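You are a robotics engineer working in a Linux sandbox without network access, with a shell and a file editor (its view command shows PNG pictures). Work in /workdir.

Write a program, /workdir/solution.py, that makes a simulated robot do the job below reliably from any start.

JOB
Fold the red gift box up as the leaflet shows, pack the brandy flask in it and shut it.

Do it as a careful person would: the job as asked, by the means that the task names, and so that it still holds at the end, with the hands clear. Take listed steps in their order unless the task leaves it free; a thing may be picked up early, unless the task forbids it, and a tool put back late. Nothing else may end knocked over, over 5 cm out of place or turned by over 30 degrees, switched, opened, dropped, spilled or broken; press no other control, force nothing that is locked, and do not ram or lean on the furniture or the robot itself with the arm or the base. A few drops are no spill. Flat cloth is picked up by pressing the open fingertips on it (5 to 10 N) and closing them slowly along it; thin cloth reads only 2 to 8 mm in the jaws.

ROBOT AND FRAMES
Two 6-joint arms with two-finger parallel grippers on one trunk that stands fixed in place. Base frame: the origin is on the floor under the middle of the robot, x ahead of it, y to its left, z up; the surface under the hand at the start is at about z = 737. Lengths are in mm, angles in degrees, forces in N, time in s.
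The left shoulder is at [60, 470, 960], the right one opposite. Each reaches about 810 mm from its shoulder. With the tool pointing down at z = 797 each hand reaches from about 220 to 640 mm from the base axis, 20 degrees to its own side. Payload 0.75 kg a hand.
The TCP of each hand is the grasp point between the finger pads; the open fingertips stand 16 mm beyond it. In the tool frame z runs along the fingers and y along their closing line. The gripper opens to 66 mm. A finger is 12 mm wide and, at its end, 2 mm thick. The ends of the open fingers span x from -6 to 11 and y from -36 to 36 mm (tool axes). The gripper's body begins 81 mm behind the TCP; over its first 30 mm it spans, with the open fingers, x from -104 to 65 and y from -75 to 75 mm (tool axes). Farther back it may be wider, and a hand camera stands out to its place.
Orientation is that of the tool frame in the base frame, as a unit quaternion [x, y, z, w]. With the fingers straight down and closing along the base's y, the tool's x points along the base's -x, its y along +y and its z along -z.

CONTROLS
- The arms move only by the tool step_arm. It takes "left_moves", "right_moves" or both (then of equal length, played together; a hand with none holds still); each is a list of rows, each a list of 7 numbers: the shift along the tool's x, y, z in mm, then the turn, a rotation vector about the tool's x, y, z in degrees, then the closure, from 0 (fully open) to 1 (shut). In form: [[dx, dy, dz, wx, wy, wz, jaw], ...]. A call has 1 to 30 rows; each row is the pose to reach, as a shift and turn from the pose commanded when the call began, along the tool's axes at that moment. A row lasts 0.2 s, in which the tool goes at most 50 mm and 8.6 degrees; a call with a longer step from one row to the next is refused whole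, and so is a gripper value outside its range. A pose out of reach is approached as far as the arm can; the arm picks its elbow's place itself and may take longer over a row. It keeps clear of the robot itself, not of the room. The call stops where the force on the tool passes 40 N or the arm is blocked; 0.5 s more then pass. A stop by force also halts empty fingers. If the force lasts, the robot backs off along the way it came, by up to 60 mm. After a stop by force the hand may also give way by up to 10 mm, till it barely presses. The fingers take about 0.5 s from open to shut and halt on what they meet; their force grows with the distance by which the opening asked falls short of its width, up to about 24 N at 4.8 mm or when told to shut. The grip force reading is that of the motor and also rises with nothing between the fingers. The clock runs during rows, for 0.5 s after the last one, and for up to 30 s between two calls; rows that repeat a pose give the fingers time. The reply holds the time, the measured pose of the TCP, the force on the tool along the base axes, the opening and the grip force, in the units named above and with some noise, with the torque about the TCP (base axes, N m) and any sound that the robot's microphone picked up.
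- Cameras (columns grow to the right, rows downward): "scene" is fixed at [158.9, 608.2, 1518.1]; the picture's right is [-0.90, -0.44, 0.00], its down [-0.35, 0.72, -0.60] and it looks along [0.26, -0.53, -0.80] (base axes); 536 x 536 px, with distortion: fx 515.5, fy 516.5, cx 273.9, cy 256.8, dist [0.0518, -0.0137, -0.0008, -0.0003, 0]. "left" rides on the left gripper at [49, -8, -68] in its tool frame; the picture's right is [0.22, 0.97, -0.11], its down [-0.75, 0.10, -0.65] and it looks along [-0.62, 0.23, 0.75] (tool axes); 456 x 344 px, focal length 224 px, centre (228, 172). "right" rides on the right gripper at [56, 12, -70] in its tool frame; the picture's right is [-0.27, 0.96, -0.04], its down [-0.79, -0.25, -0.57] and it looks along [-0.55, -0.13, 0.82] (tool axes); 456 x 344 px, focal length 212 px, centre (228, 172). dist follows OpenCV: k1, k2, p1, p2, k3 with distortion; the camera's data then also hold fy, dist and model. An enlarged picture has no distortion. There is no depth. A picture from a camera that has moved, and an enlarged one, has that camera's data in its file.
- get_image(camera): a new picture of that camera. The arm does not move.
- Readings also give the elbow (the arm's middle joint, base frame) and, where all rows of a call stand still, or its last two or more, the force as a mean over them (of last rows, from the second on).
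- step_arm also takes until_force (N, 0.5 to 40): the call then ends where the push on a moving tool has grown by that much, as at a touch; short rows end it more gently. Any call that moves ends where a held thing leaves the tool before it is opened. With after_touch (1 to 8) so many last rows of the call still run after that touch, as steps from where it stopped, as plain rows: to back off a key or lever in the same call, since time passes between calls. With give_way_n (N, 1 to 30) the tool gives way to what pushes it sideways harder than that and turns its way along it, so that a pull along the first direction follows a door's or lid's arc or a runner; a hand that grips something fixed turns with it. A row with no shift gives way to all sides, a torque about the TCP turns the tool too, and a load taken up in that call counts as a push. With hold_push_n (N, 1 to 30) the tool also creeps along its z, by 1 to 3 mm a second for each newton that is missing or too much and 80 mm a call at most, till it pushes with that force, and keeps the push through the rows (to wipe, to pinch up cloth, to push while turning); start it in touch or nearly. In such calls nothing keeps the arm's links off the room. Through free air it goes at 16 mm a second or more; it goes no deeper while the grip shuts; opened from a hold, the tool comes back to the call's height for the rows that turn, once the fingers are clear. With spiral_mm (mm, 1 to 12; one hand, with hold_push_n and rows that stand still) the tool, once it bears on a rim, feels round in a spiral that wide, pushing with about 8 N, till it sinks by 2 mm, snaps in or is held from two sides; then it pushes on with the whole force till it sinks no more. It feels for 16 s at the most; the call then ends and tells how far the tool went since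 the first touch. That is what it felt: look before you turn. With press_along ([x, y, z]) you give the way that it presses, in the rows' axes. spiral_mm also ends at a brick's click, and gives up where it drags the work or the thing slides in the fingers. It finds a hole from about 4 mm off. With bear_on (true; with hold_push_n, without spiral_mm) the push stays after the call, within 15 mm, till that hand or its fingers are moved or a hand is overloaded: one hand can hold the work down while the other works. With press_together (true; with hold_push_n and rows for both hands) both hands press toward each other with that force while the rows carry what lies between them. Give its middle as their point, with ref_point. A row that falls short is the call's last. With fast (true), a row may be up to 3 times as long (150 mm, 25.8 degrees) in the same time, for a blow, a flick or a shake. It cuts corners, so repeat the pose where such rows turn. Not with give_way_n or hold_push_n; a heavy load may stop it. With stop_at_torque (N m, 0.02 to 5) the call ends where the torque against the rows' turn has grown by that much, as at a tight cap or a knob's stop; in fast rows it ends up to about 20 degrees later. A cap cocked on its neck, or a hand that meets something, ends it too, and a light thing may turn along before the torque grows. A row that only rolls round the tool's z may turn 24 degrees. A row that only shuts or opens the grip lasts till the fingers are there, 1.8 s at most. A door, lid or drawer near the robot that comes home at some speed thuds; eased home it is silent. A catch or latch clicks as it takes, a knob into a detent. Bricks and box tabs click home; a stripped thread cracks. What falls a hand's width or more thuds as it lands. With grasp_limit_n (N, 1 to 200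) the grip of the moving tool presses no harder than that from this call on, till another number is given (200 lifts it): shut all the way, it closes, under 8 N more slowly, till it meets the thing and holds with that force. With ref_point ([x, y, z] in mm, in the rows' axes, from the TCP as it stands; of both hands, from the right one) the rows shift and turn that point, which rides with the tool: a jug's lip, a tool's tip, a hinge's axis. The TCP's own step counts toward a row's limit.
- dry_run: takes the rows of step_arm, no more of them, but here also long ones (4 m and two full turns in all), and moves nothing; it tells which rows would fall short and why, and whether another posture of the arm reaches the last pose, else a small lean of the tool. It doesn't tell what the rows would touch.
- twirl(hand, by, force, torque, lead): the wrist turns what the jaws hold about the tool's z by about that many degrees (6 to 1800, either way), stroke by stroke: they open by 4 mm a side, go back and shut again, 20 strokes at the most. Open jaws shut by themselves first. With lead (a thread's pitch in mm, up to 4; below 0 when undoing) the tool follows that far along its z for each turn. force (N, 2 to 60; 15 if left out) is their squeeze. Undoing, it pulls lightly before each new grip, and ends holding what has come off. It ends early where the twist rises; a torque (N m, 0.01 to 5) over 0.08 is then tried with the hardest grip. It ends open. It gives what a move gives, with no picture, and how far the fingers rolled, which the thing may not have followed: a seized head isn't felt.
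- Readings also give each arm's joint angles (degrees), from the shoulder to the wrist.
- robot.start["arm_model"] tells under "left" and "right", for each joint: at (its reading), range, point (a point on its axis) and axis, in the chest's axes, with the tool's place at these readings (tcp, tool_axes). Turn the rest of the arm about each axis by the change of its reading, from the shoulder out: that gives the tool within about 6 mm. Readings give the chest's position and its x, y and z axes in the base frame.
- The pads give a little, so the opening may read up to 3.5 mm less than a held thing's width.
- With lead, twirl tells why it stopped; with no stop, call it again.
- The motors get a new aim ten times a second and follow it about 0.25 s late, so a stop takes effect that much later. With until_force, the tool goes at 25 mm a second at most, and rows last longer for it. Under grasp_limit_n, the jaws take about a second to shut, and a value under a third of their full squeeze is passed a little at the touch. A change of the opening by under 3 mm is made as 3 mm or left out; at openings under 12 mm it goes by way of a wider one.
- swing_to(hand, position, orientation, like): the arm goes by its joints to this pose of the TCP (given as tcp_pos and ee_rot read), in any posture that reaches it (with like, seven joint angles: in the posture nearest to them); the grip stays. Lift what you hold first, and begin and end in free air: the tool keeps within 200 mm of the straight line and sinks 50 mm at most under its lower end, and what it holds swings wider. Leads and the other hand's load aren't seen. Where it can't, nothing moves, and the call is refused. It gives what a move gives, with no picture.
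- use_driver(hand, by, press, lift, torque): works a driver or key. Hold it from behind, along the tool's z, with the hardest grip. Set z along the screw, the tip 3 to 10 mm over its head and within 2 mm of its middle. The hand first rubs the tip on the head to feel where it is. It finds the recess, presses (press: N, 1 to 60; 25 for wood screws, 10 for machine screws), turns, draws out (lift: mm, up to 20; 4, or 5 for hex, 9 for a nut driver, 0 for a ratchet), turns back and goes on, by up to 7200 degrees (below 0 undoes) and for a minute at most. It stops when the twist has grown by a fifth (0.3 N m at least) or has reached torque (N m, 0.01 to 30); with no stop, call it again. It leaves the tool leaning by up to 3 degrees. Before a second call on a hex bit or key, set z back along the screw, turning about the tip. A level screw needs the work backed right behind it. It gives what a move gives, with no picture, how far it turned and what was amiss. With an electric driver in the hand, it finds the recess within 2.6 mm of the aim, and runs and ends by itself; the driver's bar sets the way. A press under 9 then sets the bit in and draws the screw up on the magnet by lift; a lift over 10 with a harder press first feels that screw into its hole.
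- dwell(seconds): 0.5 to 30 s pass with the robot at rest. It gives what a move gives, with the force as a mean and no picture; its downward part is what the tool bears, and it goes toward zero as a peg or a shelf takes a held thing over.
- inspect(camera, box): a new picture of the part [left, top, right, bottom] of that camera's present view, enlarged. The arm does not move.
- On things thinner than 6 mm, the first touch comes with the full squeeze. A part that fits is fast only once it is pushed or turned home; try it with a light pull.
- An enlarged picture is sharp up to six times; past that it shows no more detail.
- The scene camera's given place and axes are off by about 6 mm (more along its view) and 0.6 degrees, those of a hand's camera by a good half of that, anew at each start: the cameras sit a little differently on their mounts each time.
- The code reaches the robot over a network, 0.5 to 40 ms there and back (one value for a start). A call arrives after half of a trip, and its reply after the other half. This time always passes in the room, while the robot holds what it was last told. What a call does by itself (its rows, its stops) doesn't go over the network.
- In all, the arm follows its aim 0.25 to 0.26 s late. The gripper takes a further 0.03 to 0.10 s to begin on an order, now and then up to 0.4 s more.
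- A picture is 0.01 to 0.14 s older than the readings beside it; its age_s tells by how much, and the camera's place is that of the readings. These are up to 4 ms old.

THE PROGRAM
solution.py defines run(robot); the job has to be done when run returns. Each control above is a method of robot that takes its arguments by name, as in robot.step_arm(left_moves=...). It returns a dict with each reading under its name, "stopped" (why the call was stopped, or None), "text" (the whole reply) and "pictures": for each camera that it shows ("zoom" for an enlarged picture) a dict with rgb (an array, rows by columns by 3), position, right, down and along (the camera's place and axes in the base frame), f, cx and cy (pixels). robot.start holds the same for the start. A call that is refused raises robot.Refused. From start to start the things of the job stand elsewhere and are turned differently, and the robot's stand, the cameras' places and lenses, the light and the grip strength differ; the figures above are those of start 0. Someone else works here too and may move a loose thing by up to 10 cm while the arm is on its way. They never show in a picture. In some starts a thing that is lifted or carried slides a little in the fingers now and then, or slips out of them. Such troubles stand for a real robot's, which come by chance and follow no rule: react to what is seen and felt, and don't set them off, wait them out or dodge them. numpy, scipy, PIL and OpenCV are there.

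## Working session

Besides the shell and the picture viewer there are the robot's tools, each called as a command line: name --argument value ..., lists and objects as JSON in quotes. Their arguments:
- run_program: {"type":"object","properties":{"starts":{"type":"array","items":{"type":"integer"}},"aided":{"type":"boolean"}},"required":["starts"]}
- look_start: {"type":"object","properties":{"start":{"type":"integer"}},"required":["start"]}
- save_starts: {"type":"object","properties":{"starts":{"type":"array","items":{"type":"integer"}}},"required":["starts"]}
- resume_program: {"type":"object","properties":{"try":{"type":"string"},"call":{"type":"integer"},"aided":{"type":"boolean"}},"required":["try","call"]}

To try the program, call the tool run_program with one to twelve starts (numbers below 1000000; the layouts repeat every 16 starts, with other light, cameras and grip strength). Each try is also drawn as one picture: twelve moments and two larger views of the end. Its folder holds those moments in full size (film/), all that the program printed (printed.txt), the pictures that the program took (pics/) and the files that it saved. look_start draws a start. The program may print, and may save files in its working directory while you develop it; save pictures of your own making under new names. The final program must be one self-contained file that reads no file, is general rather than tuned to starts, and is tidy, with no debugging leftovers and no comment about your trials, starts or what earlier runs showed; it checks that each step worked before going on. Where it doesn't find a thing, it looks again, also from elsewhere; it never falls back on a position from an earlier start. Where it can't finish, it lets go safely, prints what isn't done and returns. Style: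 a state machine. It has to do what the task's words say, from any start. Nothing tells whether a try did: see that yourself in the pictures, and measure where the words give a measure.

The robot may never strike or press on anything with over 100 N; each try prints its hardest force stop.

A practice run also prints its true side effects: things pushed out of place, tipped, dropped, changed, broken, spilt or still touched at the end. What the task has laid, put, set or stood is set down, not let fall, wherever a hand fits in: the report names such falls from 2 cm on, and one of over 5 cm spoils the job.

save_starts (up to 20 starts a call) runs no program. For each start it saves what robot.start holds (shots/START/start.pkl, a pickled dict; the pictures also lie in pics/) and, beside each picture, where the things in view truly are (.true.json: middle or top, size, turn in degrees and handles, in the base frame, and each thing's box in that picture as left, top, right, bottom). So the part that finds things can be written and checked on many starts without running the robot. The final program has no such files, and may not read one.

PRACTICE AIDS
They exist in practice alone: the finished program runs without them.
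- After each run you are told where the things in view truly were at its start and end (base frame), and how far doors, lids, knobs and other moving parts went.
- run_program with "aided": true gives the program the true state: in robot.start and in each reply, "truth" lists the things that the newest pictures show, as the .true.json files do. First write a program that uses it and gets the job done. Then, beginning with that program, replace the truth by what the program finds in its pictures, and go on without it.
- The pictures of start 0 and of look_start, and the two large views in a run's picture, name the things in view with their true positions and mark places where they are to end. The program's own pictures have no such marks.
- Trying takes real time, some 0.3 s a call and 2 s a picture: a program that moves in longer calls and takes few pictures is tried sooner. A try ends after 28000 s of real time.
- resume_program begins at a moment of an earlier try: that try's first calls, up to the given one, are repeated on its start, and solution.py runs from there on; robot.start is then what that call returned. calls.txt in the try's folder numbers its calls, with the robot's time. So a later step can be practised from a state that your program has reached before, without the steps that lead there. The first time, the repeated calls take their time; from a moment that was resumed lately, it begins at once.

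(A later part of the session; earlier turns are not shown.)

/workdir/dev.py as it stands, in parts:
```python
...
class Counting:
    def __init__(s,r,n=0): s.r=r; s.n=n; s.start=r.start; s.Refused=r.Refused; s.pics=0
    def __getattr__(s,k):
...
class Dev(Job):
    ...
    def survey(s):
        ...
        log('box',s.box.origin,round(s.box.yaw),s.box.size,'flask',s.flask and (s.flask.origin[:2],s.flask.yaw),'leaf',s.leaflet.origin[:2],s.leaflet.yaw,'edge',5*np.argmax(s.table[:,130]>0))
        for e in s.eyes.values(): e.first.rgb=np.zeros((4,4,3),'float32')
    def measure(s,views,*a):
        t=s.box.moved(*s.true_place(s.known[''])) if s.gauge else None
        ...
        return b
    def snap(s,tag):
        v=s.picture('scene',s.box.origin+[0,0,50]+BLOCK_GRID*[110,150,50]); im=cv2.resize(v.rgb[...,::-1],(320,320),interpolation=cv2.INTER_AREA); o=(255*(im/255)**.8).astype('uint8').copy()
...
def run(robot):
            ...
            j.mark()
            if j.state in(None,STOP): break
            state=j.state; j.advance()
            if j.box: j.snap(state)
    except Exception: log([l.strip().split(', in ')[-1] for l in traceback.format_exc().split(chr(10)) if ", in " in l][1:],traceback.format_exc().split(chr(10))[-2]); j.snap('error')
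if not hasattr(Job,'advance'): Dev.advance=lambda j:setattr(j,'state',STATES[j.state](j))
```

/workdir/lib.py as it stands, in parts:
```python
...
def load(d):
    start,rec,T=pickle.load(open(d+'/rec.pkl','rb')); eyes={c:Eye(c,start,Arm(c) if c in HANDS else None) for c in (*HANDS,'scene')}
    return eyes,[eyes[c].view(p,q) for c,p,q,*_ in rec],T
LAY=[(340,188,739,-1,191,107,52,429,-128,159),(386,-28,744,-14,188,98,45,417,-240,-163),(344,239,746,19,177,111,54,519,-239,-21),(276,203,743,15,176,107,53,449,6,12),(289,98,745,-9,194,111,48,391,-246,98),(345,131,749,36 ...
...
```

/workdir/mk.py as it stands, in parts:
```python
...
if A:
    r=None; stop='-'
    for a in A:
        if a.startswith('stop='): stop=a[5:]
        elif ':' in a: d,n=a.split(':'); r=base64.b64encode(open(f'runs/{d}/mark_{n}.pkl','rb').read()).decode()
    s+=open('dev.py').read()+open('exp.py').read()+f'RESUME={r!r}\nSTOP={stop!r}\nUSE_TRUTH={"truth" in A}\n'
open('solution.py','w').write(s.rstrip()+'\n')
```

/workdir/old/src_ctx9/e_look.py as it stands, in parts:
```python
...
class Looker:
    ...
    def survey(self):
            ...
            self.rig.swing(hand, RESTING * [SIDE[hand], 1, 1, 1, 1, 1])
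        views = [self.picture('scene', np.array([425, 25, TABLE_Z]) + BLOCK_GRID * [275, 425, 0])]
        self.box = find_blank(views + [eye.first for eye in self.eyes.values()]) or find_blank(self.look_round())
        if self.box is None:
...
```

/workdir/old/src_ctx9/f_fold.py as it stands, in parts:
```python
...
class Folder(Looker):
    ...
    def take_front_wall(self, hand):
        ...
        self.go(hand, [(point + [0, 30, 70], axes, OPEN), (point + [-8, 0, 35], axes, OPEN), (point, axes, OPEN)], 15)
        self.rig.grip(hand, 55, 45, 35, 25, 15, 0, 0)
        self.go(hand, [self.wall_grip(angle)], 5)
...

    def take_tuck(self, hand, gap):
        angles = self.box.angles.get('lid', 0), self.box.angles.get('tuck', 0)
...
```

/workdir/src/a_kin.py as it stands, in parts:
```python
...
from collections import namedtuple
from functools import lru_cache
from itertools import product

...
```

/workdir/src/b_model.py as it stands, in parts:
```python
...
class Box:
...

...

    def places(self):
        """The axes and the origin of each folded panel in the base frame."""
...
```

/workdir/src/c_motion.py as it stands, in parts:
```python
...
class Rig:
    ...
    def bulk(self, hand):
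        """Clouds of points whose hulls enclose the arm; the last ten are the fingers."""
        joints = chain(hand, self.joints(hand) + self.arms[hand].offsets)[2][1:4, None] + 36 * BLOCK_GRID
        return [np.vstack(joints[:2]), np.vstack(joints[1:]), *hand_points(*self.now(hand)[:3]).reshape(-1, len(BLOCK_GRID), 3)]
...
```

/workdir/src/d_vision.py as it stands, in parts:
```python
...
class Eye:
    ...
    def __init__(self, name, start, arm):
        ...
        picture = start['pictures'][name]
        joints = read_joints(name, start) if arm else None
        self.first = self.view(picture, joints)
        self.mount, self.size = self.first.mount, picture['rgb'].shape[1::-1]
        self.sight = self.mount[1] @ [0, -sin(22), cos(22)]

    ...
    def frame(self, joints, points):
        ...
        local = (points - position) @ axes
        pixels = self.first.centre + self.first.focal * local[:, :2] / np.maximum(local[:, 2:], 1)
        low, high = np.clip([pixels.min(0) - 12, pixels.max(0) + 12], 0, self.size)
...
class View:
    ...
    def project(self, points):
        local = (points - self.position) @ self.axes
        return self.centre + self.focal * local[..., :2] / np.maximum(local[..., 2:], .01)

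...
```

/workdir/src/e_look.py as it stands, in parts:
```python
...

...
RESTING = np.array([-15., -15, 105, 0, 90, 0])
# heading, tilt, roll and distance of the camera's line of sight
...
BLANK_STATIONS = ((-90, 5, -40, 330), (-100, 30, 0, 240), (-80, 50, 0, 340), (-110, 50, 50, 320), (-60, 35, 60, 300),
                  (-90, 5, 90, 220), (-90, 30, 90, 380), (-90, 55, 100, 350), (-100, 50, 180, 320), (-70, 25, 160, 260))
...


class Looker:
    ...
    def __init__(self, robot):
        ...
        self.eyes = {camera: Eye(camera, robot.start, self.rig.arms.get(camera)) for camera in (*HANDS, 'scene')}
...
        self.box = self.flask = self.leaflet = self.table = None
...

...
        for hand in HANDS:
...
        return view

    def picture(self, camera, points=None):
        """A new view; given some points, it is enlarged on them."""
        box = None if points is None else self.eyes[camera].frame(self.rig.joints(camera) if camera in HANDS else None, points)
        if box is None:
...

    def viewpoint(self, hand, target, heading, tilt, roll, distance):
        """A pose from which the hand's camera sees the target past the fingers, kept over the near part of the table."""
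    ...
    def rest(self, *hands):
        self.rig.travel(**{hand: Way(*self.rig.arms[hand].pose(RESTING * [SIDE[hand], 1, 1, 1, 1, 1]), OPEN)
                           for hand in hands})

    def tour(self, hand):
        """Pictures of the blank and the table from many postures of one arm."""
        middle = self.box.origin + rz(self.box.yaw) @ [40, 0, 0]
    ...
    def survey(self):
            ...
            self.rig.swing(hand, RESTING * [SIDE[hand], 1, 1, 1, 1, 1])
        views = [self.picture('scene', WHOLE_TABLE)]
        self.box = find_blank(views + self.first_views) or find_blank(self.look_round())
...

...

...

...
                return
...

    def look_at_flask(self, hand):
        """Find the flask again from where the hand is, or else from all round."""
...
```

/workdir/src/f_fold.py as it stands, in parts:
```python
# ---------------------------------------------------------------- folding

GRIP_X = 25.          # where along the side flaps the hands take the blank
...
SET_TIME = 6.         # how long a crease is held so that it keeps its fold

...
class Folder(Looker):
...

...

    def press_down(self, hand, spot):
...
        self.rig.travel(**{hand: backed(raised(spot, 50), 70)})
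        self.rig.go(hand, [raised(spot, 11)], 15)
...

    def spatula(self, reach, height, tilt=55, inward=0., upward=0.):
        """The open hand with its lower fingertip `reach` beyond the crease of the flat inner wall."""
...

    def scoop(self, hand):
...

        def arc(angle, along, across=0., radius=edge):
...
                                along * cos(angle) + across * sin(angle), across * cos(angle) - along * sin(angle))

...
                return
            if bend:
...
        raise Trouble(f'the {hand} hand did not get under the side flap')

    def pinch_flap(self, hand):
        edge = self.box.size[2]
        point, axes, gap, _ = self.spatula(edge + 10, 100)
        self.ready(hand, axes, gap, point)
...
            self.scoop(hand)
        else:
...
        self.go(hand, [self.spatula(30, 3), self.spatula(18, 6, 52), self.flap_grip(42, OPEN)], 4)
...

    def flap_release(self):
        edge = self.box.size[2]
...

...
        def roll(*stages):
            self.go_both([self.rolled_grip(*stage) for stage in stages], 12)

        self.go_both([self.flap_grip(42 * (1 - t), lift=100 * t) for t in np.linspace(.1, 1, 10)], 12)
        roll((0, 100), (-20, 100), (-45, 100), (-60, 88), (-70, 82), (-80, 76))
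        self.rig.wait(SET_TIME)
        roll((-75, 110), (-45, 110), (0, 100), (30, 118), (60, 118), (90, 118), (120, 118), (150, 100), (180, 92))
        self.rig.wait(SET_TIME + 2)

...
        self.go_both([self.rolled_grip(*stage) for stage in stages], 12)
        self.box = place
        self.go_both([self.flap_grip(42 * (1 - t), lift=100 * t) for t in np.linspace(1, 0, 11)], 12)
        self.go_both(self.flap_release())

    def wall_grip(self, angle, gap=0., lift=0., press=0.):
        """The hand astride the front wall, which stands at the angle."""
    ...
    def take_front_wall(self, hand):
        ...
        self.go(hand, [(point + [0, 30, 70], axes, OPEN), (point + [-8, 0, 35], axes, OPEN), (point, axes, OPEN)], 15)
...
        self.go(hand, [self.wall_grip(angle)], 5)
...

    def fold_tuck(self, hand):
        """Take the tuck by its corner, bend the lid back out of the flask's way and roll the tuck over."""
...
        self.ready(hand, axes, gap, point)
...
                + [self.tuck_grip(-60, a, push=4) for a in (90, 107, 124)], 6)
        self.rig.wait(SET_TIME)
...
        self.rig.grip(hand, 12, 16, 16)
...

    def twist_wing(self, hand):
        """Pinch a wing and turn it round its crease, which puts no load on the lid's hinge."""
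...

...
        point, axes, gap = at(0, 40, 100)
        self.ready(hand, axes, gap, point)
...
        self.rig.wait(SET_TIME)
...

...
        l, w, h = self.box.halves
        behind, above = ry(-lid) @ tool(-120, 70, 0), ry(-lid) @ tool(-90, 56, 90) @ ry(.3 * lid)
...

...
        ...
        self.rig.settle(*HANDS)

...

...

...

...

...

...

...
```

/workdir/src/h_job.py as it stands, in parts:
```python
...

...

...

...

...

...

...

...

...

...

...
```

```bash
cd /workdir && : > exp.py && python - <<'EOF'
from ed import *
F='src/f_fold.py'
sub(F,"SET_TIME = 6. ","STEEP = 18.           # the tilt at which a fingertip meets a flat flap's edge at its very bottom\nSET_TIME = 6. ")
swap(F,"    def press_down","    def spatula",'''    def pinch(self, hand, *gaps):
        self.rig.grip(hand, *gaps, 0, 0)
        if not .7 < self.rig.gap(hand) < 9:
            raise Trouble(f'the card is not flat between the fingers of the {hand} hand')

    def press_down(self, hand, spot):
        """Pin the flat blank with both fingertips, braced against the other hand."""
        self.rig.travel(**{hand: backed(raised(spot, 50), 70)})
        self.rig.go(hand, [raised(spot, 11)], 15)
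        self.rig.go(hand, [spot._replace(push=self.box.side_axes(hand) @ push) for push in ((0, 0, 0), (0, 0, -15), (0, -4, -15))], 4)

''')
swap(F,"    def scoop","    def flap_release",'''    def scoop(self, hand):
        """Bend a flat side flap up by its edge until it keeps enough of a set for the lower finger to slide under it."""
        l, _, edge = self.box.halves

        def arc(angle, along, across=0., radius=edge):
            return self.spatula(radius * cos(angle), 2 + radius * sin(angle), 50,
                                along * cos(angle) + across * sin(angle), across * cos(angle) - along * sin(angle))

        touch = [self.spatula(edge + beyond, 2, tilt, inward, -down) for beyond, tilt, inward, down in (
            (6, STEEP, 0, 0), (6, STEEP, 0, 2), (1, STEEP, 2, 2), (0, STEEP, 3, 5), (0, STEEP, 6, 5), (-1, 50, 6, 5))]
        for bend in (34, 42, 50, 50, None):
            self.go(hand, [self.spatula(edge + 10, 10, STEEP)], 12)
            self.go(hand, touch, 3)
            if self.lower_tip(hand)[1] < l + 2 * edge - 2:
                return
            if bend:
                self.go(hand, [arc(a, 7, min(2, a / 8)) for a in np.linspace(0, bend, 9)] + [arc(bend, 7, 2)] * 8, 4)
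                self.go(hand, [arc(bend, 0), arc(bend, 0, 0, edge + 10)], 6)
        raise Trouble(f'the {hand} hand did not get under the side flap')

    def pinch_flap(self, hand):
        edge = self.box.size[2]
        point, axes, gap, _ = self.spatula(edge + 10, 100)
        self.ready(hand, axes, gap, point)
        if self.box.flap_lift(hand) < 8:
            self.scoop(hand)
        else:
            self.go(hand, [self.spatula(edge + 12, 10)], 12)
            self.go(hand, [self.spatula(edge + 8, 2, upward=-1)], 3)
        self.go(hand, [self.spatula(30, 3), self.spatula(18, 6, 52), self.flap_grip(42, OPEN)], 4)
        self.go(hand, [self.flap_grip(42, gap) for gap in (50, 35, 20, 8, 0)])
        self.pinch(hand)

''')
sub('src/b_model.py',"    def places(self)",'''    def flap_lift(self, hand):
        """How high the end of a side flap stands off the table."""
        outer, top, inner = (self.angles[f'{hand} {crease}'] for crease in ('outer', 'top', 'inner'))
        return self.size[2] * (sin(outer) + sin(outer + top + inner))

    def places(self)''')
swap(F,"    def roll_blank","    def wall_grip",'''    def roll_blank(self):
        """With a side flap in each hand, roll the blank so that the table folds its long walls."""
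        def roll(*stages):
            self.go_both([self.rolled_grip(*stage) for stage in stages], 12)

        self.go_both([self.flap_grip(42 * (1 - t), lift=100 * t) for t in np.linspace(.1, 1, 10)], 12)
        roll((0, 100), (-20, 100), (-45, 100), (-60, 88), (-70, 82), (-80, 76))
        self.rig.wait(SET_TIME)
        roll((-75, 110), (-45, 110), (0, 100), (30, 118), (60, 118), (90, 118), (120, 118), (150, 100), (180, 92))
        self.rig.wait(SET_TIME + 2)

    def lay_blank(self, place):
        """Roll the blank back from wherever it is, lay it at the place and let it go."""
        axes = self.rig.now('left').axes @ from_side(90).T
        roll = wrap(atan2(axes[0, 2], axes[0, 0]) - 50) + 50
        stages = [stage for stage in ((150, 100), (120, 118), (60, 118)) if stage[0] < roll] + [(0, 100)]
        self.go_both([self.rolled_grip(*stage) for stage in stages], 12)
        self.box = place
        self.go_both([self.flap_grip(42 * (1 - t), lift=100 * t) for t in np.linspace(1, 0, 11)], 12)
        self.go_both(self.flap_release())

''')
sub(F,"self.rig.grip(hand, 55, 45, 35, 25, 15, 0, 0)","self.pinch(hand, 55, 45, 35, 25, 15)")
swap(F,"    def take_tuck","    def twist_wing",'''    def fold_tuck(self, hand):
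        """Take the tuck by its corner, bend the lid back out of the flask's way and roll the tuck over."""
        start = self.box.angles['lid'], self.box.angles['tuck']
        point, axes, gap, _ = self.tuck_grip(*start, 45, out=100)
        self.ready(hand, axes, gap, point)
        self.go(hand, [self.tuck_grip(*start, gap)])
        self.pinch(hand, 30, 15)
        self.go(hand, [self.tuck_grip(*angles, push=3.5) for angles in np.linspace(start, (-60, 72), 7)[1:]]
                + [self.tuck_grip(-60, a, push=4) for a in (90, 107, 124)], 6)
        self.rig.wait(SET_TIME)
        self.go(hand, [self.tuck_grip(-60, 100, push=2), self.tuck_grip(-50, 80, push=1), self.tuck_grip(-35, 72)], 6)
        self.rig.grip(hand, 12, 16, 16)
        self.go(hand, [self.tuck_grip(-35, 72, 16, out=100)])

''')
sub(F,'''        point, axes, gap = at(0, 40, 100)
        self.ready(hand, axes, gap, point)
        self.go(hand, [at(0, 40)])
        self.rig.grip(hand, 30, 15, 0, 0)
        self.go(hand, [at(a) for a in np.linspace(0, 104, 14)])''','''        start = self.box.angles[hand + ' wing']
        point, axes, gap = at(0, 40, 100)
        self.ready(hand, axes, gap, point)
        self.go(hand, [at(start, 40, 60), at(start, 40)])
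        self.pinch(hand, 30, 15)
        self.go(hand, [at(a) for a in np.linspace(start, 104, 14)])''')
swap(F,"    def guide_wings","    def back_up",'''    def wing_guides(self, lid, out=0., inward=0.):
        """Both hands on the wings.  The left hand's spare finger is behind the lid, the right one's on the tuck."""
        l, w, h = self.box.halves
        behind, above = ry(-lid) @ tool(-120, 70, 0), ry(-lid) @ tool(-90, 56, 90) @ ry(.3 * lid)
        fork = self.on_lid(lid, [-9, l - 20 + out, 1.4 * w - lid / 8])
        prong = self.on_lid(lid, [7 - .6 * h, l - 31, 2 * w - 21 + lid / 20]) - 1.3 * out * above[:, 2]
        return {'left': self.box.way('left', fork, behind, 28, ry(-lid) @ [0, -inward, 0]),
                'right': self.box.way('right', prong, above, 50, ry(-lid) @ [0, -inward, -inward])}

    def tip_lid(self, step, *stages):
        self.rig.move(step, **{hand: [self.wing_guides(*stage)[hand] for stage in stages] for hand in HANDS})
        self.rig.settle(*HANDS)

    def guide_wings(self):
        """Press both wings in and tip the lid forward until they are between the side walls; the box may slide meanwhile."""
        start = min(self.box.angles['lid'], 20)
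        self.rig.travel(**self.wing_guides(start, 85))
        self.tip_lid(10, (start, 35))
        self.glance()
        self.tip_lid(3, (start, 20), (start + 2, 10, .8), (start + 6, 0, 1.6))
        for lid in (-5, 20, 38, 54):
            if lid > start + 10:
                self.glance({'lid': max(lid - 22, start), 'left wing': 100, 'right wing': 100})
                self.tip_lid(3, *((a, 0, 1.6) for a in np.linspace(max(lid - 22, start), lid, 4)[1:]))
        self.glance({'lid': 54})

    def set_lid(self):
        """With one fingertip on the left wall, bend the lid on until it stays far enough forward to keep the wings in."""
        l, w, h = self.box.halves

        def planted(lid):
            lower = np.r_[self.on_lid(62, [-21, l - 8, 1.4 * w - 7])[:2], h + 6]
            upper = self.on_lid(lid, [3, l - 25, 1.4 * w - 7])
            return self.box.way('left', *between(lower, upper, ry(-60) @ tool(-120, 70, 0)), (0, 0, -7))

        self.rig.move(3, left=[planted(64), planted(70), planted(77)],
                      right=[self.wing_guides(56, out)['right'] for out in (10, 24, 45)])
        self.withdraw('right', (0, 40, 30))
        self.rig.settle('left')
        self.rig.wait(SET_TIME)
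        self.withdraw('left', (10, 8, 20), (5, 70, 50))

''')
sub(F,"    def latch_side",'''    def straddle_side(self, hand):
        """Come down over a side wall that is rolled but not latched."""
        h = self.box.size[2]
        point, axes, gap, _ = self.fork((-30, h + 70), (5, h + 68))
        self.ready(hand, axes, gap, np.add(point, (-25, 30, 0)))
        self.go(hand, [self.fork((-34, h + 12), (9, h + 10))], 15)
        self.go(hand, [self.fork((-30, h - 32), (5, h - 34), (1, -3))], 5)

    def latch_side''')
E='src/e_look.py'
swap(E,"        self.box = self.flask = self.leaflet","    def viewpoint",'''        self.first_views = [self.view(camera, robot.start['pictures'][camera]) for camera in self.eyes]
        self.box = self.flask = self.leaflet = self.table = None
        self.loose = [crease for crease in CREASES if not crease.endswith('top')]

    def view(self, camera, picture):
        """A picture just taken, without the parts that the arms hide."""
        view = self.eyes[camera].view(picture, self.rig.joints(camera) if camera in HANDS else None)
        for hand in HANDS:
            view.hide(self.rig.bulk(hand)[-10 if hand == camera else 0:])
        return view

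    def picture(self, camera, points=None):
        """A new view; given some points, it is enlarged on them."""
        box = None if points is None else self.eyes[camera].frame(self.rig.joints(camera) if camera in HANDS else None, points)
        if box is None:
            return self.view(camera, self.rig.call('get_image', camera=camera)['pictures'][camera])
        return self.view(camera, self.rig.call('inspect', camera=camera, box=box)['pictures']['zoom'])

''')
sub(E,"RESTING = ","WHOLE_TABLE = np.array([425, 25, TABLE_Z]) + BLOCK_GRID * [275, 425, 0]\nRESTING = ")
sub(E,"self.picture('scene', np.array([425, 25, TABLE_Z]) + BLOCK_GRID * [275, 425, 0])","self.picture('scene', WHOLE_TABLE)")
sub(E,"[eye.first for eye in self.eyes.values()]","self.first_views")
swap(E,"    def look(self","    def look_at_flask",'''    def measure(self, views, expected):
        """The box as the views show it, or None if it does not fit them."""
        box = measure_box(views, self.box.folded(expected), self.loose, expected)
        seen, missed = agreement(views, box)
        return box if seen > 40 + 2 * missed else None

    def glance(self, expected=(), cameras=(*HANDS, 'scene')):
        """Measure the box with the arms where they are; the creases named should now stand at about those angles."""
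        points = self.box.folded(expected).rim().points
        box = self.measure([self.picture(camera, points) for camera in cameras], dict(expected))
        self.box = box or self.box.folded(expected)
        return box is not None

    def look(self, hand, expected=()):
        """Turn a free hand's camera on the box and measure it; if it does not fit, search for it from other sides."""
        for stations in BOX_STATIONS:
            self.face(hand, self.box.origin + self.box.side_axes(hand) @ [20, 20, self.box.angles['back'] / 2], *stations)
            if self.glance(expected, (hand, 'scene')):
                return
            self.box = search_box([self.picture(hand), self.picture('scene', WHOLE_TABLE)], self.box)
            expected = {crease: self.box.angles[crease] for crease in (*self.loose, *dict(expected))}
        raise Trouble('the box was not recognised')

''')
sub(E,"(-70, 25, 160, 260))\n","""(-70, 25, 160, 260))
BOX_STATIONS = (((-78, 42, 0, 380), (-60, 42, 0, 400), (-60, 55, 30, 480), (-78, 25, 0, 400)),
                ((-60, 42, 0, 420), (-78, 42, 0, 420), (-60, 55, 30, 480), (-78, 25, 0, 400)),
                ((-95, 50, 0, 400), (-60, 55, 30, 480), (-78, 25, 0, 400)))
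""")
EOF
grep -h click runs/067_start1/log.txt | cut -c1-100; grep -n "latch_side\|press_home" runs/067_start1/full.txt | cut -c1-110 | grep "="
```

```text
  TEXT 275 ['heard: click']
  TEXT 322 ['heard: click', 'stopped in row 8 (left hand): the held thing left the tool; the command
133:269 latch_side+7 back=80 rbe=90 ri=120 [0 0 1] t0 l -50,40,17 g2 r -8,90,11 g8
135:271 latch_side+10 ri=111 rt=69 [-2 -1 0] t0 l -51,40,17 g2 r -12,91,11 g8
136:272 latch_side+11 ri=107 rt=73 [-2 -2 0] t0 l -51,39,17 g2 r -13,92,10 g8
138:274 latch_side+10 back=82 ri=102 rt=78 [-2 -2 0] t0 l -51,39,17 g2 r -12,92,11 g8
140:275 latch_side+11 back=87 ri=100 rt=81 [-3 -3 0] t0 l -51,39,17 g2 r -12,93,10 g8
149:288 press_home+6 ri=89 rt=90 [-0 1 0] t0 l -48,42,17 g2 r -9,88,53 g39
175:322 latch_side+7 li=98 lt=81 [ 5 -2 -1] t0 l -9,87,11 g12 r -45,41,16 g2
178:325 latch_side+8 lt=84 [ 4 -2 0] t1 l -10,88,14 g8 r -45,42,16 g2
179:326 latch_side+10 back=90 [ 3 -1 0] t0 l -10,89,14 g8 r -46,42,16 g2
180:327 latch_side+11 li=94 lt=87 [ 1 -1 0] t0 l -13,90,13 g8 r -48,41,16 g2
183:330 latch_side+11 li=91 lt=90 [ 1 -1 0] t0 l -8,90,19 g8 r -48,41,16 g2
192:344 press_home+6 li=84 lt=95 [0 0 0] t0 l -8,86,51 g39 r -49,40,16 g2
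```

```bash
cd /workdir && python - <<'EOF'
from ed import *
F='src/f_fold.py'; D='src/d_vision.py'; J='src/h_job.py'; G='src/g_plan.py'
sub(F,'''        for _ in range(2):
            self.rig.grip(hand, 12, 12, 16, 16, 20, 20, 26, 26, 0, 0, 0, 0)
            self.go(hand, [clamp(sway, 20) for sway in (8, -8, 8, -8, 0)] + [clamp()], 5)
''','''        for _ in range(4):
            self.rig.grip(hand, 12, 12, 16, 16, 20, 20, 26, 26, 0, 0, 0, 0)
            self.go(hand, [clamp(sway, 20) for sway in (8, -8, 8, -8, 0)] + [clamp()], 5)
            if 'click' in self.rig.heard:
                break
''')
sub(F,"(0, 0, -24))], 4)","(0, 0, -21))], 4)")
sub(D,'''        joints = read_joints(name, start) if arm else None
        self.first = self.view(picture, joints)
        self.mount, self.size = self.first.mount, picture['rgb'].shape[1::-1]
''','''        first = self.view(picture, read_joints(name, start) if arm else None)
        self.mount, self.focal, self.centre, self.size = first.mount, first.focal, first.centre, first.rgb.shape[1::-1]
''')
sub(D,"self.first.centre + self.first.focal","self.centre + self.focal")
sub(G,'''        spots = [blank.way(hand, (GRIP_X, y, 7),''','''        spots = [blank.way(hand, (GRIP_X - .7 * blank.angles['back'], y, 7),''')
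sub(G,"self.spatula(edge + 8, 1), self.flap_grip(42))","self.spatula(edge + 8, 1, STEEP), self.spatula(edge, 1), self.flap_grip(42))")
swap(J,"    def __init__","    def pick_flask",'''    def __init__(self, robot):
        super().__init__(robot)
        self.state = next(iter(STATES))
        self.visits = dict.fromkeys(STATES, 0)
        self.rolling = None       # where the flat blank is rolled
        self.holder = None        # the hand that holds the front wall
        self.put_down = None      # how to get rid of what the hands carry

    def require(self, crease, low, high):
        if not low <= self.box.angles[crease] <= high:
            raise Trouble(f'the {crease} crease stands at {self.box.angles[crease]:.0f} degrees')

    def require_unmoved(self, before):
        if norm(self.box.origin - before.origin) > 15 or abs(self.box.yaw - before.yaw) > 8:
            raise Trouble('the box has been moved')

    def hold(self, hand, press=10):
        """Have this hand, or none, hold the box down by its front wall."""
        if self.holder not in (hand, None):
            self.leave_front_wall(self.holder, 20 if self.box.angles['right inner'] > 60 else 40)
            self.rest(self.holder)
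            self.holder = None
        if hand is None:
            return
        fresh = self.holder is None
        if fresh:
            self.look(hand, {'front': min(self.box.angles['front'], 85)})
            self.take_front_wall(hand)
            self.holder = hand
        self.go(hand, [self.wall_grip(91, press=3), self.wall_grip(91, press=press)])
        if fresh:
            self.look(OTHER[hand], {'front': 90})

''')
swap(J,"    def carry_flask","    # -------",'''    def carry_flask(self, hand, ways):
        """Carry the flask low over the table and on along the ways."""
        self.rig.go(hand, [way._replace(push=2 * UP) for way in ways], 12)
        if self.rig.gap(hand) < 40:
            raise Trouble('the flask slipped out of the fingers')

    def set_flask_down(self, hand, way, gap=OPEN):
        if self.rig.gap(hand) > 40:
            above = raised(way, max(self.rig.aim(hand).tip[2] - way.tip[2], 6))
            self.carry_flask(hand, [above._replace(gap=0)])
            self.rig.go(hand, [raised(way, 6)._replace(gap=0, push=2 * UP), way._replace(gap=0, push=-UP)], 6)
        self.rig.arms[hand].loaded, self.put_down = False, None
        self.rig.grip(hand, gap, gap, gap)

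    def seek_flask(self):
        self.flask = self.flask or find_flask(self.look_round(), self.box.origin[2])
        if self.flask is None:
            raise Trouble('the flask was not found')

    def flask_is_packed(self):
        if self.flask is None:
            return False
        return (np.abs(self.box.local('left', flask_points(self.flask))[:, :2]) < self.box.halves[:2] + 4).all()

    def move_flask_aside(self):
        grip, place = self.parking_move()
        if self.pick_flask(grip):
            goal = flask_way(place, grip, 0)
            self.carry_flask(grip.hand, [raised(goal, 18)])
            self.set_flask_down(grip.hand, goal)
            self.flask = place
            self.rig.go(grip.hand, [raised(backed(flask_way(place, grip, OPEN), 40), 80)], 15)
            self.rest(grip.hand)

    def take_flap(self, hand):
        """Pin the blank with the other hand, see that it has stayed, and pinch its side flap."""
        other, before = OTHER[hand], self.box
        self.press_down(other, self.pin_spot(self.box, other)[0])
        self.look(hand)
        self.require_unmoved(before)
        self.pinch_flap(hand)
        self.withdraw(other)
        self.rig.go(other, [backed(raised(self.rig.aim(other), 50), 70)], 15)

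    def nudge_blank(self):
        hand, ways = self.nudge_route()
        self.rig.travel(**{hand: raised(ways[0], 90)})
        self.rig.go(hand, [raised(ways[0], 12)], 15)
        self.rig.go(hand, ways, 6)
        self.rig.go(hand, [raised(blend(ways[-1], ways[-2], .4), 4), raised(ways[-2], 90)._replace(push=0 * UP)])
        self.look(hand)
        self.rest(hand)

    def let_go(self):
        """Put down what is carried, open the fingers and take both hands away."""
        with suppress(Trouble):
            if self.put_down:
                self.put_down()
        for hand in sorted(HANDS, key=lambda hand: hand == self.holder):
            self.rig.arms[hand].loaded = False
            with suppress(Trouble):
                if self.rig.now(hand).tip[2] < TABLE_Z + 190:
                    self.withdraw(hand)
                    if self.rig.arms[hand].gap < 12:
                        self.rig.grip(hand, *[min(self.rig.gap(hand) + 16, OPEN)] * 3)
                    aim = self.rig.aim(hand)
                    self.rig.go(hand, [backed(raised(aim, 15), 45), backed(raised(aim, 70), 90)])
            with suppress(Trouble):
                self.rest(hand)
        self.holder = self.put_down = None

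    def advance(self):
        """Run the present state; after any trouble, let go and take stock before it is tried again."""
        self.visits[self.state] += 1
        try:
            self.state = STATES[self.state](self)
        except Trouble as trouble:
            print(f'{self.state}: {trouble}')
            self.let_go()
            with suppress(Trouble):
                if self.box:
                    hand = 'left' if self.box.origin[1] > 100 else 'right'
                    self.look(hand, {crease: self.box.angles[crease] for crease in self.loose})
                    self.rest(hand)

''')
sub(J,'''                    self.rig.arms[hand].loaded = True
                    return True''','''                    self.rig.arms[hand].loaded, self.flask = True, None
                    self.put_down = partial(self.set_flask_down, hand, way)
                    self.carry_flask(hand, [raised(self.rig.aim(hand), 18)])
                    return True''')
sub(J,'''        """Carry the flask low over the table and on along the ways."""
''','')
swap(J,"    def fetch_blank","STATES = ",'''    def fetch_blank(self):
        hand = max(HANDS, key=lambda hand: self.scoop_ease(self.box, hand))
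        if self.scoop_ease(self.box, hand) < 8:
            self.nudge_blank()
            return 'fetch the blank'
        self.take_flap(hand)
        self.rest(OTHER[hand])
        self.slide_blank(hand, self.slide_route(hand))
        self.look(hand, {hand + ' outer': 7, hand + ' inner': 8})
        return 'raise the long walls'

    def raise_long_walls(self):
        if norm(self.box.origin - self.rolling.origin) > 35 or abs(self.box.yaw) > 8:
            return 'fetch the blank'
        first = min(HANDS, key=self.box.flap_lift)
        self.take_flap(first)
        self.pinch_flap(OTHER[first])
        self.box = self.box.moved(*self.rolling.origin[:2], 0)
        self.put_down = partial(self.lay_blank, self.work_place(False))
        self.roll_blank()
        self.put_down()
        self.put_down = None
        self.rest('left')
        self.look('right', {'front': 42, 'back': 75, 'lid': 2, 'left inner': 10, 'right inner': 10})
        self.require('front', 25, 100)
        self.require('back', 60, 100)
        return 'fold the left ears'

    def fold_ears(self, hand):
        self.hold(OTHER[hand])
        for end, ear in ((-1, hand + ' front ear'), (1, hand + ' back ear')):
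            if self.box.angles[ear] < 70:
                self.wipe_ear(hand, end)
                self.look(hand, {ear: 88})
                self.require(ear, 70, 120)
        return 'fold the right ears' if hand == 'left' else 'fold the right side'

    def fold_side(self, hand):
        self.hold(OTHER[hand])
        self.rig.heard = ''
        if self.box.angles[hand + ' outer'] < 70:
            self.raise_side(hand)
            self.roll_side(hand)
        else:
            self.straddle_side(hand)
        locked = [f'{hand} {crease}' for crease in ('top', 'inner', 'front ear', 'back ear')]
        self.box = self.box.folded(dict.fromkeys([*locked, hand + ' outer'], 90))
        self.latch_side(hand)
        self.look(hand, {hand + ' outer': 90, 'back': 88})
        self.require(hand + ' outer', 78, 100)
        self.press_home(hand)
        if 'click' not in self.rig.heard:
            raise Trouble(f'the {hand} side wall did not click home')
        self.loose = [crease for crease in self.loose if crease not in locked]
        return 'fold the left side' if hand == 'right' else 'fold the tuck'

    def crease_tuck(self):
        self.hold('right', 15)
        self.look('left')
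        self.fold_tuck('left')
        self.look('left', {'lid': -33, 'tuck': 72})
        self.require('lid', -50, -20)
        self.require('tuck', 55, 100)
        return 'fold the left wing'

    def crease_wing(self, hand):
        self.hold(OTHER[hand], 15)
        self.twist_wing(hand)
        self.look(hand, {hand + ' wing': 58})
        self.require(hand + ' wing', 42, 90)
        return 'fold the right wing' if hand == 'left' else 'pack the flask'

    def pack_flask(self):
        self.hold(None)
        self.seek_flask()
        if self.flask_is_packed():
            return 'guide the wings in'
        grip = self.packing_grip(self.flask)
        self.rest('right')
        if self.grip_ease(self.flask, grip) < 0:
            self.move_flask_aside()
        elif self.pick_flask(grip):
            def over(x, y, z, gap=0):
                place = Place(self.box.origin + self.box.side_axes('right') @ [x, y, CARD + z], self.box.yaw + 90 - grip.flip)
                return flask_way(place, grip, gap)

            h = self.box.size[2]
            self.carry_flask('right', [over(-25, 240, 16)])
            self.put_down = partial(self.set_flask_down, 'right', over(-25, 240, -CARD))
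            self.look('left')
            self.rest('left')
            self.carry_flask('right', [over(-25, 200, h + 22), over(-25, 0, h + 22), over(-8, 0, h + 5)])
            self.rig.settle('right')
            self.carry_flask('right', [over(0, 0, 12)])
            self.set_flask_down('right', over(1, 0, 0), 60)
            self.rig.go('right', [over(-8, 0, h + 10, 60)])
            self.look_at_flask('right')
            self.rig.go('right', [over(-40, 30, 100, 60), over(-40, 200, 130, 60)], 15)
        return 'pack the flask'

    def tuck_wings(self):
        self.look('right')
        self.guide_wings()
        self.require('lid', 44, 70)
        self.set_lid()
        self.rest('left')
        self.look('right', {'lid': 46, 'left wing': 86, 'right wing': 86})
        self.require('lid', 36, 95)
        return 'shut the lid'

    def shut_box(self):
        if self.box.angles['lid'] < 36:
            return 'guide the wings in'
        self.back_up('right')
        self.look('left')
        self.shut_lid('left')
        self.withdraw('right', (15, 15, 20), (10, 150, 80))
        self.rest(*HANDS)
        self.look('right', {'lid': 90, 'tuck': 88})
        self.require('lid', 85, 96)
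        self.require('tuck', 80, 100)
        return None


''')
open('src/h_job.py','a').write('''
MOST_VISITS = 5


def run(robot):
    job = Job(robot)
    try:
        while job.state and job.visits[job.state] < MOST_VISITS:
            job.advance()
    finally:
        job.let_go()
    if job.state:
        names = list(STATES)
        print('Not done:', ', '.join(names[names.index(job.state):]))
    else:
        print('The flask is packed and the box is shut.')
''')
sub('src/a_kin.py',"from functools import lru_cache\n","from contextlib import suppress\nfrom functools import lru_cache, partial\n")
sub('dev.py',"        for e in s.eyes.values(): e.first.rgb=np.zeros((4,4,3),'float32')\n","        s.first_views=[]\n")
swap('dev.py',"    def measure(s","    def snap",'''    def measure(s,views,ex):
        t=s.box.moved(*s.true_place(s.known[''])).folded(ex) if s.gauge and '' in s.known else None
        if t: t.angles.update({k:v for k,v in s.known.items() if k in TRUTH.values() and (k in s.truth()[1] or abs(v-t.angles.get(k,0))<25)})
        s.looks.append((s.state,s.rig.robot.pics,[(n,v.joints) for v in views for n,e in s.eyes.items() if e is v.eye],{h:(s.rig.joints(h),s.rig.gap(h)) for h in HANDS},s.box.folded(ex),(ex,list(s.loose)),copy.deepcopy(t),list(s.truth()[1])))
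        open('looks.pkl','wb').write(dumps((s.eyes,s.looks)))
        b=super().measure(views,ex); g=b and agreement(views,b); n=len(s.looks)-1
        if b is None: log(f'   look{n} NO FIT')
        elif t:
            e=np.r_[b.origin[:2]-t.origin[:2],b.yaw-t.yaw]; bad=[f'{ab(k)}:{b.angles[k]:.0f}/{v:.0f}' for k,v in s.truth()[1].items() if k in s.loose and abs(v-b.angles[k])>(8 if 'inner' in k else 4)]
            (log if bad or np.abs(e).max()>3 else partial(print,file=FULL))(f'   look{n} err',g,e,*bad)
        else: print(f'   look{n}',g,b.origin[:2],round(b.yaw),*[f'{ab(k)}={v:.0f}' for k,v in b.angles.items() if abs(v-s.box.angles[k])>3 or k in ex],file=FULL,flush=True)
        return t if USE_TRUTH else b
''')
sub('dev.py',"            if j.state in(None,STOP): break\n","            if j.state in(None,STOP) or j.visits[j.state]>=MOST_VISITS or len(TROUBLES)>=MAXT: break\n")
sub('dev.py',"if not hasattr(Job,'advance'): Dev.advance=lambda j:setattr(j,'state',STATES[j.state](j))\n",'''TROUBLES=[]
def _wrap(f):
    def g(j):
        try: return f(j)
        except Trouble as t:
            TROUBLES.append(t); log('  TROUBLE',j.rig.robot.n,[l.strip().split(', in ')[-1] for l in traceback.format_exc().split(chr(10)) if ", in " in l][1:5],str(t)[:110]); j.snap('trouble'); raise
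    return g
for _k in STATES: STATES[_k]=_wrap(STATES[_k])
''')
sub('mk.py',"r=None; stop='-'","r=None; stop='-'; mt=3")
sub('mk.py',"        elif ':' in a","        elif a.startswith('max='): mt=int(a[4:])\n        elif ':' in a")
sub('mk.py',"RESUME={r!r}","MAXT={mt}\\nRESUME={r!r}")
EOF
cat fake.py
```

```text
"""python fake.py LAYOUTS: offline dry run; flags reach, beam, table, hand-hand and (in travel) hand-box clearances"""
import os; exec(open('/workdir/lib.py').read()); os.chdir('/tmp'); exec(open('/workdir/dev.py').read()); os.chdir('/workdir')
class Fake(FakeRobot):
    class Refused(Exception): pass
    def any(s,**k): return {'text':'click','stopped':None,'pictures':{**s.start['pictures'],'zoom':s.start['pictures']['scene']}}
    inspect=dwell=get_image=step_arm=swing_to=any
Rig.joints=lambda g,h:g.arms[h].target if g.arms[h].target is not None else RESTING*[SIDE[h],1,1,1,1,1]
Rig.gap=lambda g,h:max(53 if j.state in('clear the table','pack the flask') else 2,g.arms[h].gap)
class F(Job):
    lower_tip=lambda j,h:np.zeros(3)
    def picture(s,*a): pass
    def look_at_flask(s,*a): pass
    def measure(s,*a): return s.box
    def nudge_route(s):
        h,W=super().nudge_route(); u=(W[0].tip-W[1].tip)/12; p=W[1].tip-4*u; r=p-s.box.rim().points.mean(0); a=np.degrees(np.cross(u,r)[2]/(GYRATION**2+r@r))*25*(len(W)-2)
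        out.append(f'nudge {h[0]} at {s.box.local("left",p)[:2]} by {25*(len(W)-2)}'); s.box=s.box.moved(*(W[-1].tip+rz(a)@(s.box.origin-W[1].tip))[:2],s.box.yaw+a); out.append(f'{s.box.origin[:2]} {s.box.yaw:.0f}'); s.nudged=True; return h,W
    def parking_move(s):
        g,p=super().parking_move(); out.append(f'park {g.hand[0]}{g.tilt},{g.along} e{s.grip_ease(s.flask,g):.0f} {p.origin[:2]}'); return g,p
    def survey(s):
        for h in HANDS: s.rig.swing(h,RESTING*[SIDE[h],1,1,1,1,1])
        z=L[2]-1.5; s.box=Box([L[0],L[1],z],L[3],L[4:7]); s.flask=Place(np.array([L[7],L[8],z]),L[9]); x,y,a,e=ROOM.get(i,(L[0]+300,L[1],0,L[0]-150))
        s.leaflet=Place(np.array([x,y,z]),a); s.table=np.minimum((TABLE_X-e)*cos(a)+TABLE_Y*sin(a),TABLE_Y+440)
exec(open('fake_extra.py').read())
play=Rig.play
def checked(g,paths):
    f=sys._getframe(1); tr=f.f_code.co_name=='travel'
    while isinstance(f.f_locals.get('self'),Rig) or f.f_code.co_name in('go','go_both','ready','withdraw','face','look','rest'): f=f.f_back
    up=lambda k,v:v<6 and worst.__setitem__((f.f_code.co_name,k),min(worst.get((f.f_code.co_name,k),1e9),v))
    R=j.box.rim().points
    for i in range(0,max(map(len,paths.values())),2):
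        A={}
        for h in HANDS:
            q,gap=paths[h][i][:2] if h in paths else (g.arms[h].target,g.arms[h].gap); A[h]=(*g.arms[h].pose(q),gap); P=hand_points(*A[h])
            if h in paths:
                up(h[0]+'table',P[:225,2].min()-j.box.origin[2]); up(h[0]+'beam',beam_distance(P)); up(h[0]+'q4',q[4]-2); up(h[0]+'reach',540-norm(chain(h,q)[2][3]-shoulder(h))); up(h[0]+'leaf',j.off_leaflet(P-(P[:,2:]-740)*[.5,0,0]))
                if tr: up(h[0]+'box',hand_distance(*A[h],R)-8)
        up('hands',min(hand_distance(*A[a],hand_points(*A[b])) for a,b in (HANDS,HANDS[::-1])))
    play(g,paths)
Rig.play=checked
for i in map(int,sys.argv[1:]):
    L=LAY[i]; j=F(Fake()); j.state=next(iter(STATES)); worst={}; out=[]; t=time.time()
    try:
        for _ in range(30):
            if j.state: j.state=STATES[j.state](j)
    except Trouble as e: out.append(f'TROUBLE {j.state}: {e}')
    print(i,j.state or '',j.rolling.origin[:2],*out,'|',*[f'{a}.{b}={v:.0f}' for (a,b),v in worst.items()],f'{time.time()-t:.0f}s',flush=True)
```

```bash
cd /workdir && python - <<'EOF'
from ed import *
sub('fake.py',"def look_at_flask(s,*a): pass","def look_at_flask(s,*a): s.flask=s.flask or Place(s.box.origin,90)")
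sub('lib.py',"    return eyes,[eyes[c].view(p,q) for c,p,q,*_ in rec],T","""    V=[eyes[c].view(p,q) for c,p,q,*_ in rec]
    for v in V: hide([v],{h:(eyes[h].arm,v.joints if v.eye is eyes[h] else RESTING*[SIDE[h],1,1,1,1,1],66) for h in HANDS})
    return eyes,V,T""")
EOF
(python fake.py 0 1 2 3 4 5 6 7 > /tmp/f1.txt 2>&1; python fake.py 8 9 10 11 12 13 14 15 >> /tmp/f1.txt 2>&1) &
cat > t17.py <<'EOF'
from lib import *
for n in (1,2,6,7,9,12):
    eyes,V,T=load(f'runs/066_start{n}'); t0=time.time(); b=find_blank([v for v in V if v.eye is eyes['scene']]); b0=b
    b,m=calibrate(V,eyes,b); L=LAY[n]; z=b.origin[2]; f=find_flask(V,z); lf=find_leaflet(V,z); tb=find_table(V,b)
    print(n,len(V),b0.origin-L[:3],b.origin-L[:3],round(b.yaw-L[3],1),b.size-L[4:7],np.median(np.abs(np.concatenate(list(m.values())))).round(2),f.origin[:2]-L[7:9],lf.origin[:2],lf.yaw,5*np.argmax(tb[:,130]>0),f'{time.time()-t0:.0f}s')
EOF
python t17.py; wait; cat fake_extra.py; cut -d'|' -f1 /tmp/f1.txt; sed -n 2p /tmp/f1.txt
```

```text
1 25 [-11.  -7.  -4.] [-4.   1.  -3.8] -0.0 [1.1 0.1 0.2] 0.32 [-2.  0.] [650. 120.] 5 250 4s
2 22 [ 1. 26. -6.] [ 4.7  3.9 -2. ] -0.4 [ 0.5 -0.6  0.6] 0.34 [8.5 6.5] [670. 195.] -7 210 3s
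6 23 [-10.   8.   6.] [-1.5  0.2  1.1] -0.4 [ 0.8 -0.7  0.7] 0.3 [-1.5  1.5] [670. 320.] 6 295 4s
7 27 [-1.  4. -6.] [ 2.8 -1.9 -3.1] -1.0 [-0.1 -0.9  0.3] 0.27 [1. 1.] [570. 145.] -13 135 4s
9 23 [ -6. -28.   1.] [-1.2 -1.1 -1.9] 0.2 [-0.4 -1.4 -0.6] 0.33 [-1.  -0.5] [595. 155.] -7 180 4s
ROOM={1:(655,75,4,250),2:(670,195,-7,215),6:(670,320,6,295),7:(570,145,-13,140),9:(595,155,-7,180),12:(705,185,2,275),5:(590,362,15,260)}
Traceback (most recent call last):
  File "/workdir/fake.py", line 41, in <module>
    L=LAY[i]; j=F(Fake()); j.state=next(iter(STATES)); worst={}; out=[]; t=time.time()
                ~^^^^^^^^
  File "<string>", line 7, in __init__
  File "<string>", line 20, in __init__
  File "<string>", line 28, in view
  File "<string>", line 90, in bulk
  File "<string>", line 81, in now
  File "/workdir/fake.py", line 8, in <lambda>
    Rig.gap=lambda g,h:max(53 if j.state in('clear the table','pack the flask') else 2,g.arms[h].gap)
                                 ^
NameError: name 'j' is not defined
Traceback (most recent call last):
  File "/workdir/fake.py", line 41, in <module>
    L=LAY[i]; j=F(Fake()); j.state=next(iter(STATES)); worst={}; out=[]; t=time.time()
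                ~^^^^^^^^
  File "<string>", line 7, in __init__
  File "<string>", line 20, in __init__
  File "<string>", line 28, in view
  File "<string>", line 90, in bulk
  File "<string>", line 81, in now
  File "/workdir/fake.py", line 8, in <lambda>
    Rig.gap=lambda g,h:max(53 if j.state in('clear the table','pack the flask') else 2,g.arms[h].gap)
                                 ^
NameError: name 'j' is not defined
  File "/workdir/fake.py", line 41, in <module>Traceback (most recent call last):
  File "/workdir/t17.py", line 4, in <module>
    b,m=calibrate(V,eyes,b); L=LAY[n]; z=b.origin[2]; f=find_flask(V,z); lf=find_leaflet(V,z); tb=find_table(V,b)
        ~~~~~~~~~^^^^^^^^^^
  File "<string>", line 184, in calibrate
AttributeError: 'NoneType' object has no attribute 'origin'
```

```bash
cd /workdir && python - <<'EOF'
from ed import *
sub('fake.py',"    def picture(s,*a): pass\n","    def picture(s,*a): pass\n    view=picture\n")
EOF
(python fake.py 0 1 2 3 4 5 6 7 > /tmp/f1.txt 2>&1) &
cat > t17.py <<'EOF'
import lib
from lib import *
bo=best_overlay
def b2(*a): r=bo(*a); S.append(round(float(r[0]),2)); return r
lib.best_overlay=b2; S=[]
for n in (1,2,6,7,9,12):
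    eyes,V,T=load(f'runs/066_start{n}'); W=[v for v in V if v.eye is eyes['scene']]; find_blank(W)
print(S,len(W)); mont([draw(W[0]),np.uint8(np.dstack([W[0].signs*120+125]*3))],2,400)
EOF
python t17.py; python fake.py 8 9 10 11 12 13 14 15 > /tmp/f2.txt 2>&1; wait; cat /tmp/f1.txt /tmp/f2.txt | cut -d'|' -f1 ; sed -n 2p /tmp/f1.txt
```

```text
[1.71, 1.49, 1.74, 1.21, 1.69, 0.49] 1
Traceback (most recent call last):
  File "<string>", line 87, in g
  File "<string>", line 186, in raise_long_walls
  File "<string>", line 16, in require
Trouble: the front crease stands at 0 degrees

During handling of the above exception, another exception occurred:

Traceback (most recent call last):
  File "/workdir/fake.py", line 45, in <module>
    if j.state: j.state=STATES[j.state](j)
                        ~~~~~~~~~~~~~~~^^^
  File "<string>", line 89, in g
AttributeError: 'Fake' object has no attribute 'n'
Traceback (most recent call last):
  File "<string>", line 87, in g
  File "<string>", line 186, in raise_long_walls
  File "<string>", line 16, in require
Trouble: the front crease stands at 0 degrees

During handling of the above exception, another exception occurred:

Traceback (most recent call last):
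  File "/workdir/fake.py", line 45, in <module>
    if j.state: j.state=STATES[j.state](j)
                        ~~~~~~~~~~~~~~~^^^
  File "<string>", line 89, in g
AttributeError: 'Fake' object has no attribute 'n'
  File "<string>", line 87, in g
```

View /workdir/dbg/m.png

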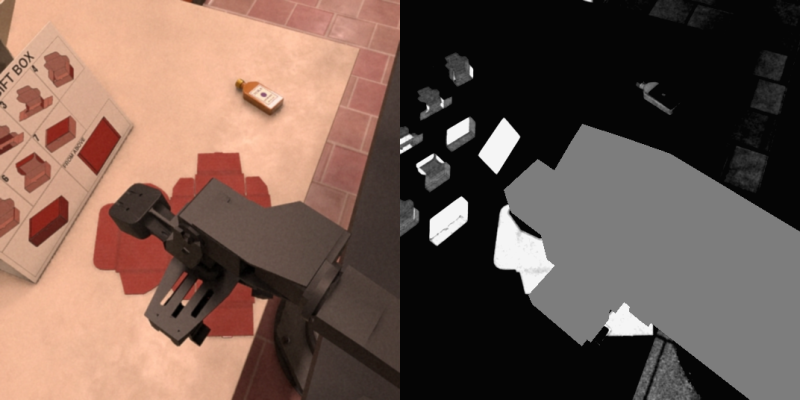

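```bash
cd /workdir && python - <<'EOF'
from ed import *
E='src/e_look.py'
sub('src/c_motion.py','+ 36 * BLOCK_GRID','+ 30 * BLOCK_GRID')
sub(E,"RESTING = np.array([-15., -15, 105, 0, 90, 0])","RESTING = {'left': np.array([25., -15, 105, 0, 90, 0]), 'right': np.array([15., -15, 105, 0, 90, 0])}")
swap(E,"        self.rig.travel(**{hand: Way(*self.rig.arms[hand].pose(RESTING","\n    def tour","        self.rig.travel(**{hand: Way(*self.rig.arms[hand].pose(RESTING[hand]), OPEN) for hand in hands})\n")
sub(E,"RESTING * [SIDE[hand], 1, 1, 1, 1, 1]","RESTING[hand]")
sub('lib.py',"RESTING*[SIDE[h],1,1,1,1,1]","np.array([-15.*SIDE[h],-15,105,0,90,0])")
sub('fake.py',"RESTING*[SIDE[h],1,1,1,1,1]","RESTING[h]")
sub('fake.py',"def measure(s,*a): return s.box","def measure(s,v,ex): return s.box.folded(ex)")
sub('fake.py',"os.chdir('/tmp'); exec(open('/workdir/dev.py').read()); os.chdir('/workdir')","np.set_printoptions(precision=0)")
EOF
(python fake.py 0 1 2 3 4 5 6 7 > /tmp/f1.txt 2>&1) & python fake.py 8 9 10 11 12 13 14 15 > /tmp/f2.txt 2>&1; wait; cat /tmp/f1.txt /tmp/f2.txt | cut -d'|' -f1 ; sed -n 2p /tmp/f1.txt
```

```text
Traceback (most recent call last):
  File "/workdir/fake.py", line 45, in <module>
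    if j.state: j.state=STATES[j.state](j)
                        ~~~~~~~~~~~~~~~^^^
  File "<string>", line 87, in g
  File "<string>", line 151, in find_things
  File "/workdir/fake.py", line 21, in survey
    for h in HANDS: s.rig.swing(h,RESTING*[SIDE[h],1,1,1,1,1])
                                  ~~~~~~~^~~~~~~~~~~~~~~~~~~~
TypeError: can't multiply sequence by non-int of type 'dict'
Traceback (most recent call last):
  File "/workdir/fake.py", line 45, in <module>
    if j.state: j.state=STATES[j.state](j)
                        ~~~~~~~~~~~~~~~^^^
  File "<string>", line 87, in g
  File "<string>", line 151, in find_things
  File "/workdir/fake.py", line 21, in survey
    for h in HANDS: s.rig.swing(h,RESTING*[SIDE[h],1,1,1,1,1])
                                  ~~~~~~~^~~~~~~~~~~~~~~~~~~~
TypeError: can't multiply sequence by non-int of type 'dict'
  File "/workdir/fake.py", line 45, in <module>Traceback (most recent call last):
  File "<stdin>", line 8, in <module>
  File "/workdir/ed.py", line 2, in sub
    f='/workdir/'+f; s=open(f).read(); assert s.count(a)==1,(f,s.count(a),a); open(f,'w').write(s.replace(a,b))
                                              ^^^^^^^^^^^^^
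AssertionError: ('/workdir/fake.py', 2, 'RESTING*[SIDE[h],1,1,1,1,1]')
```

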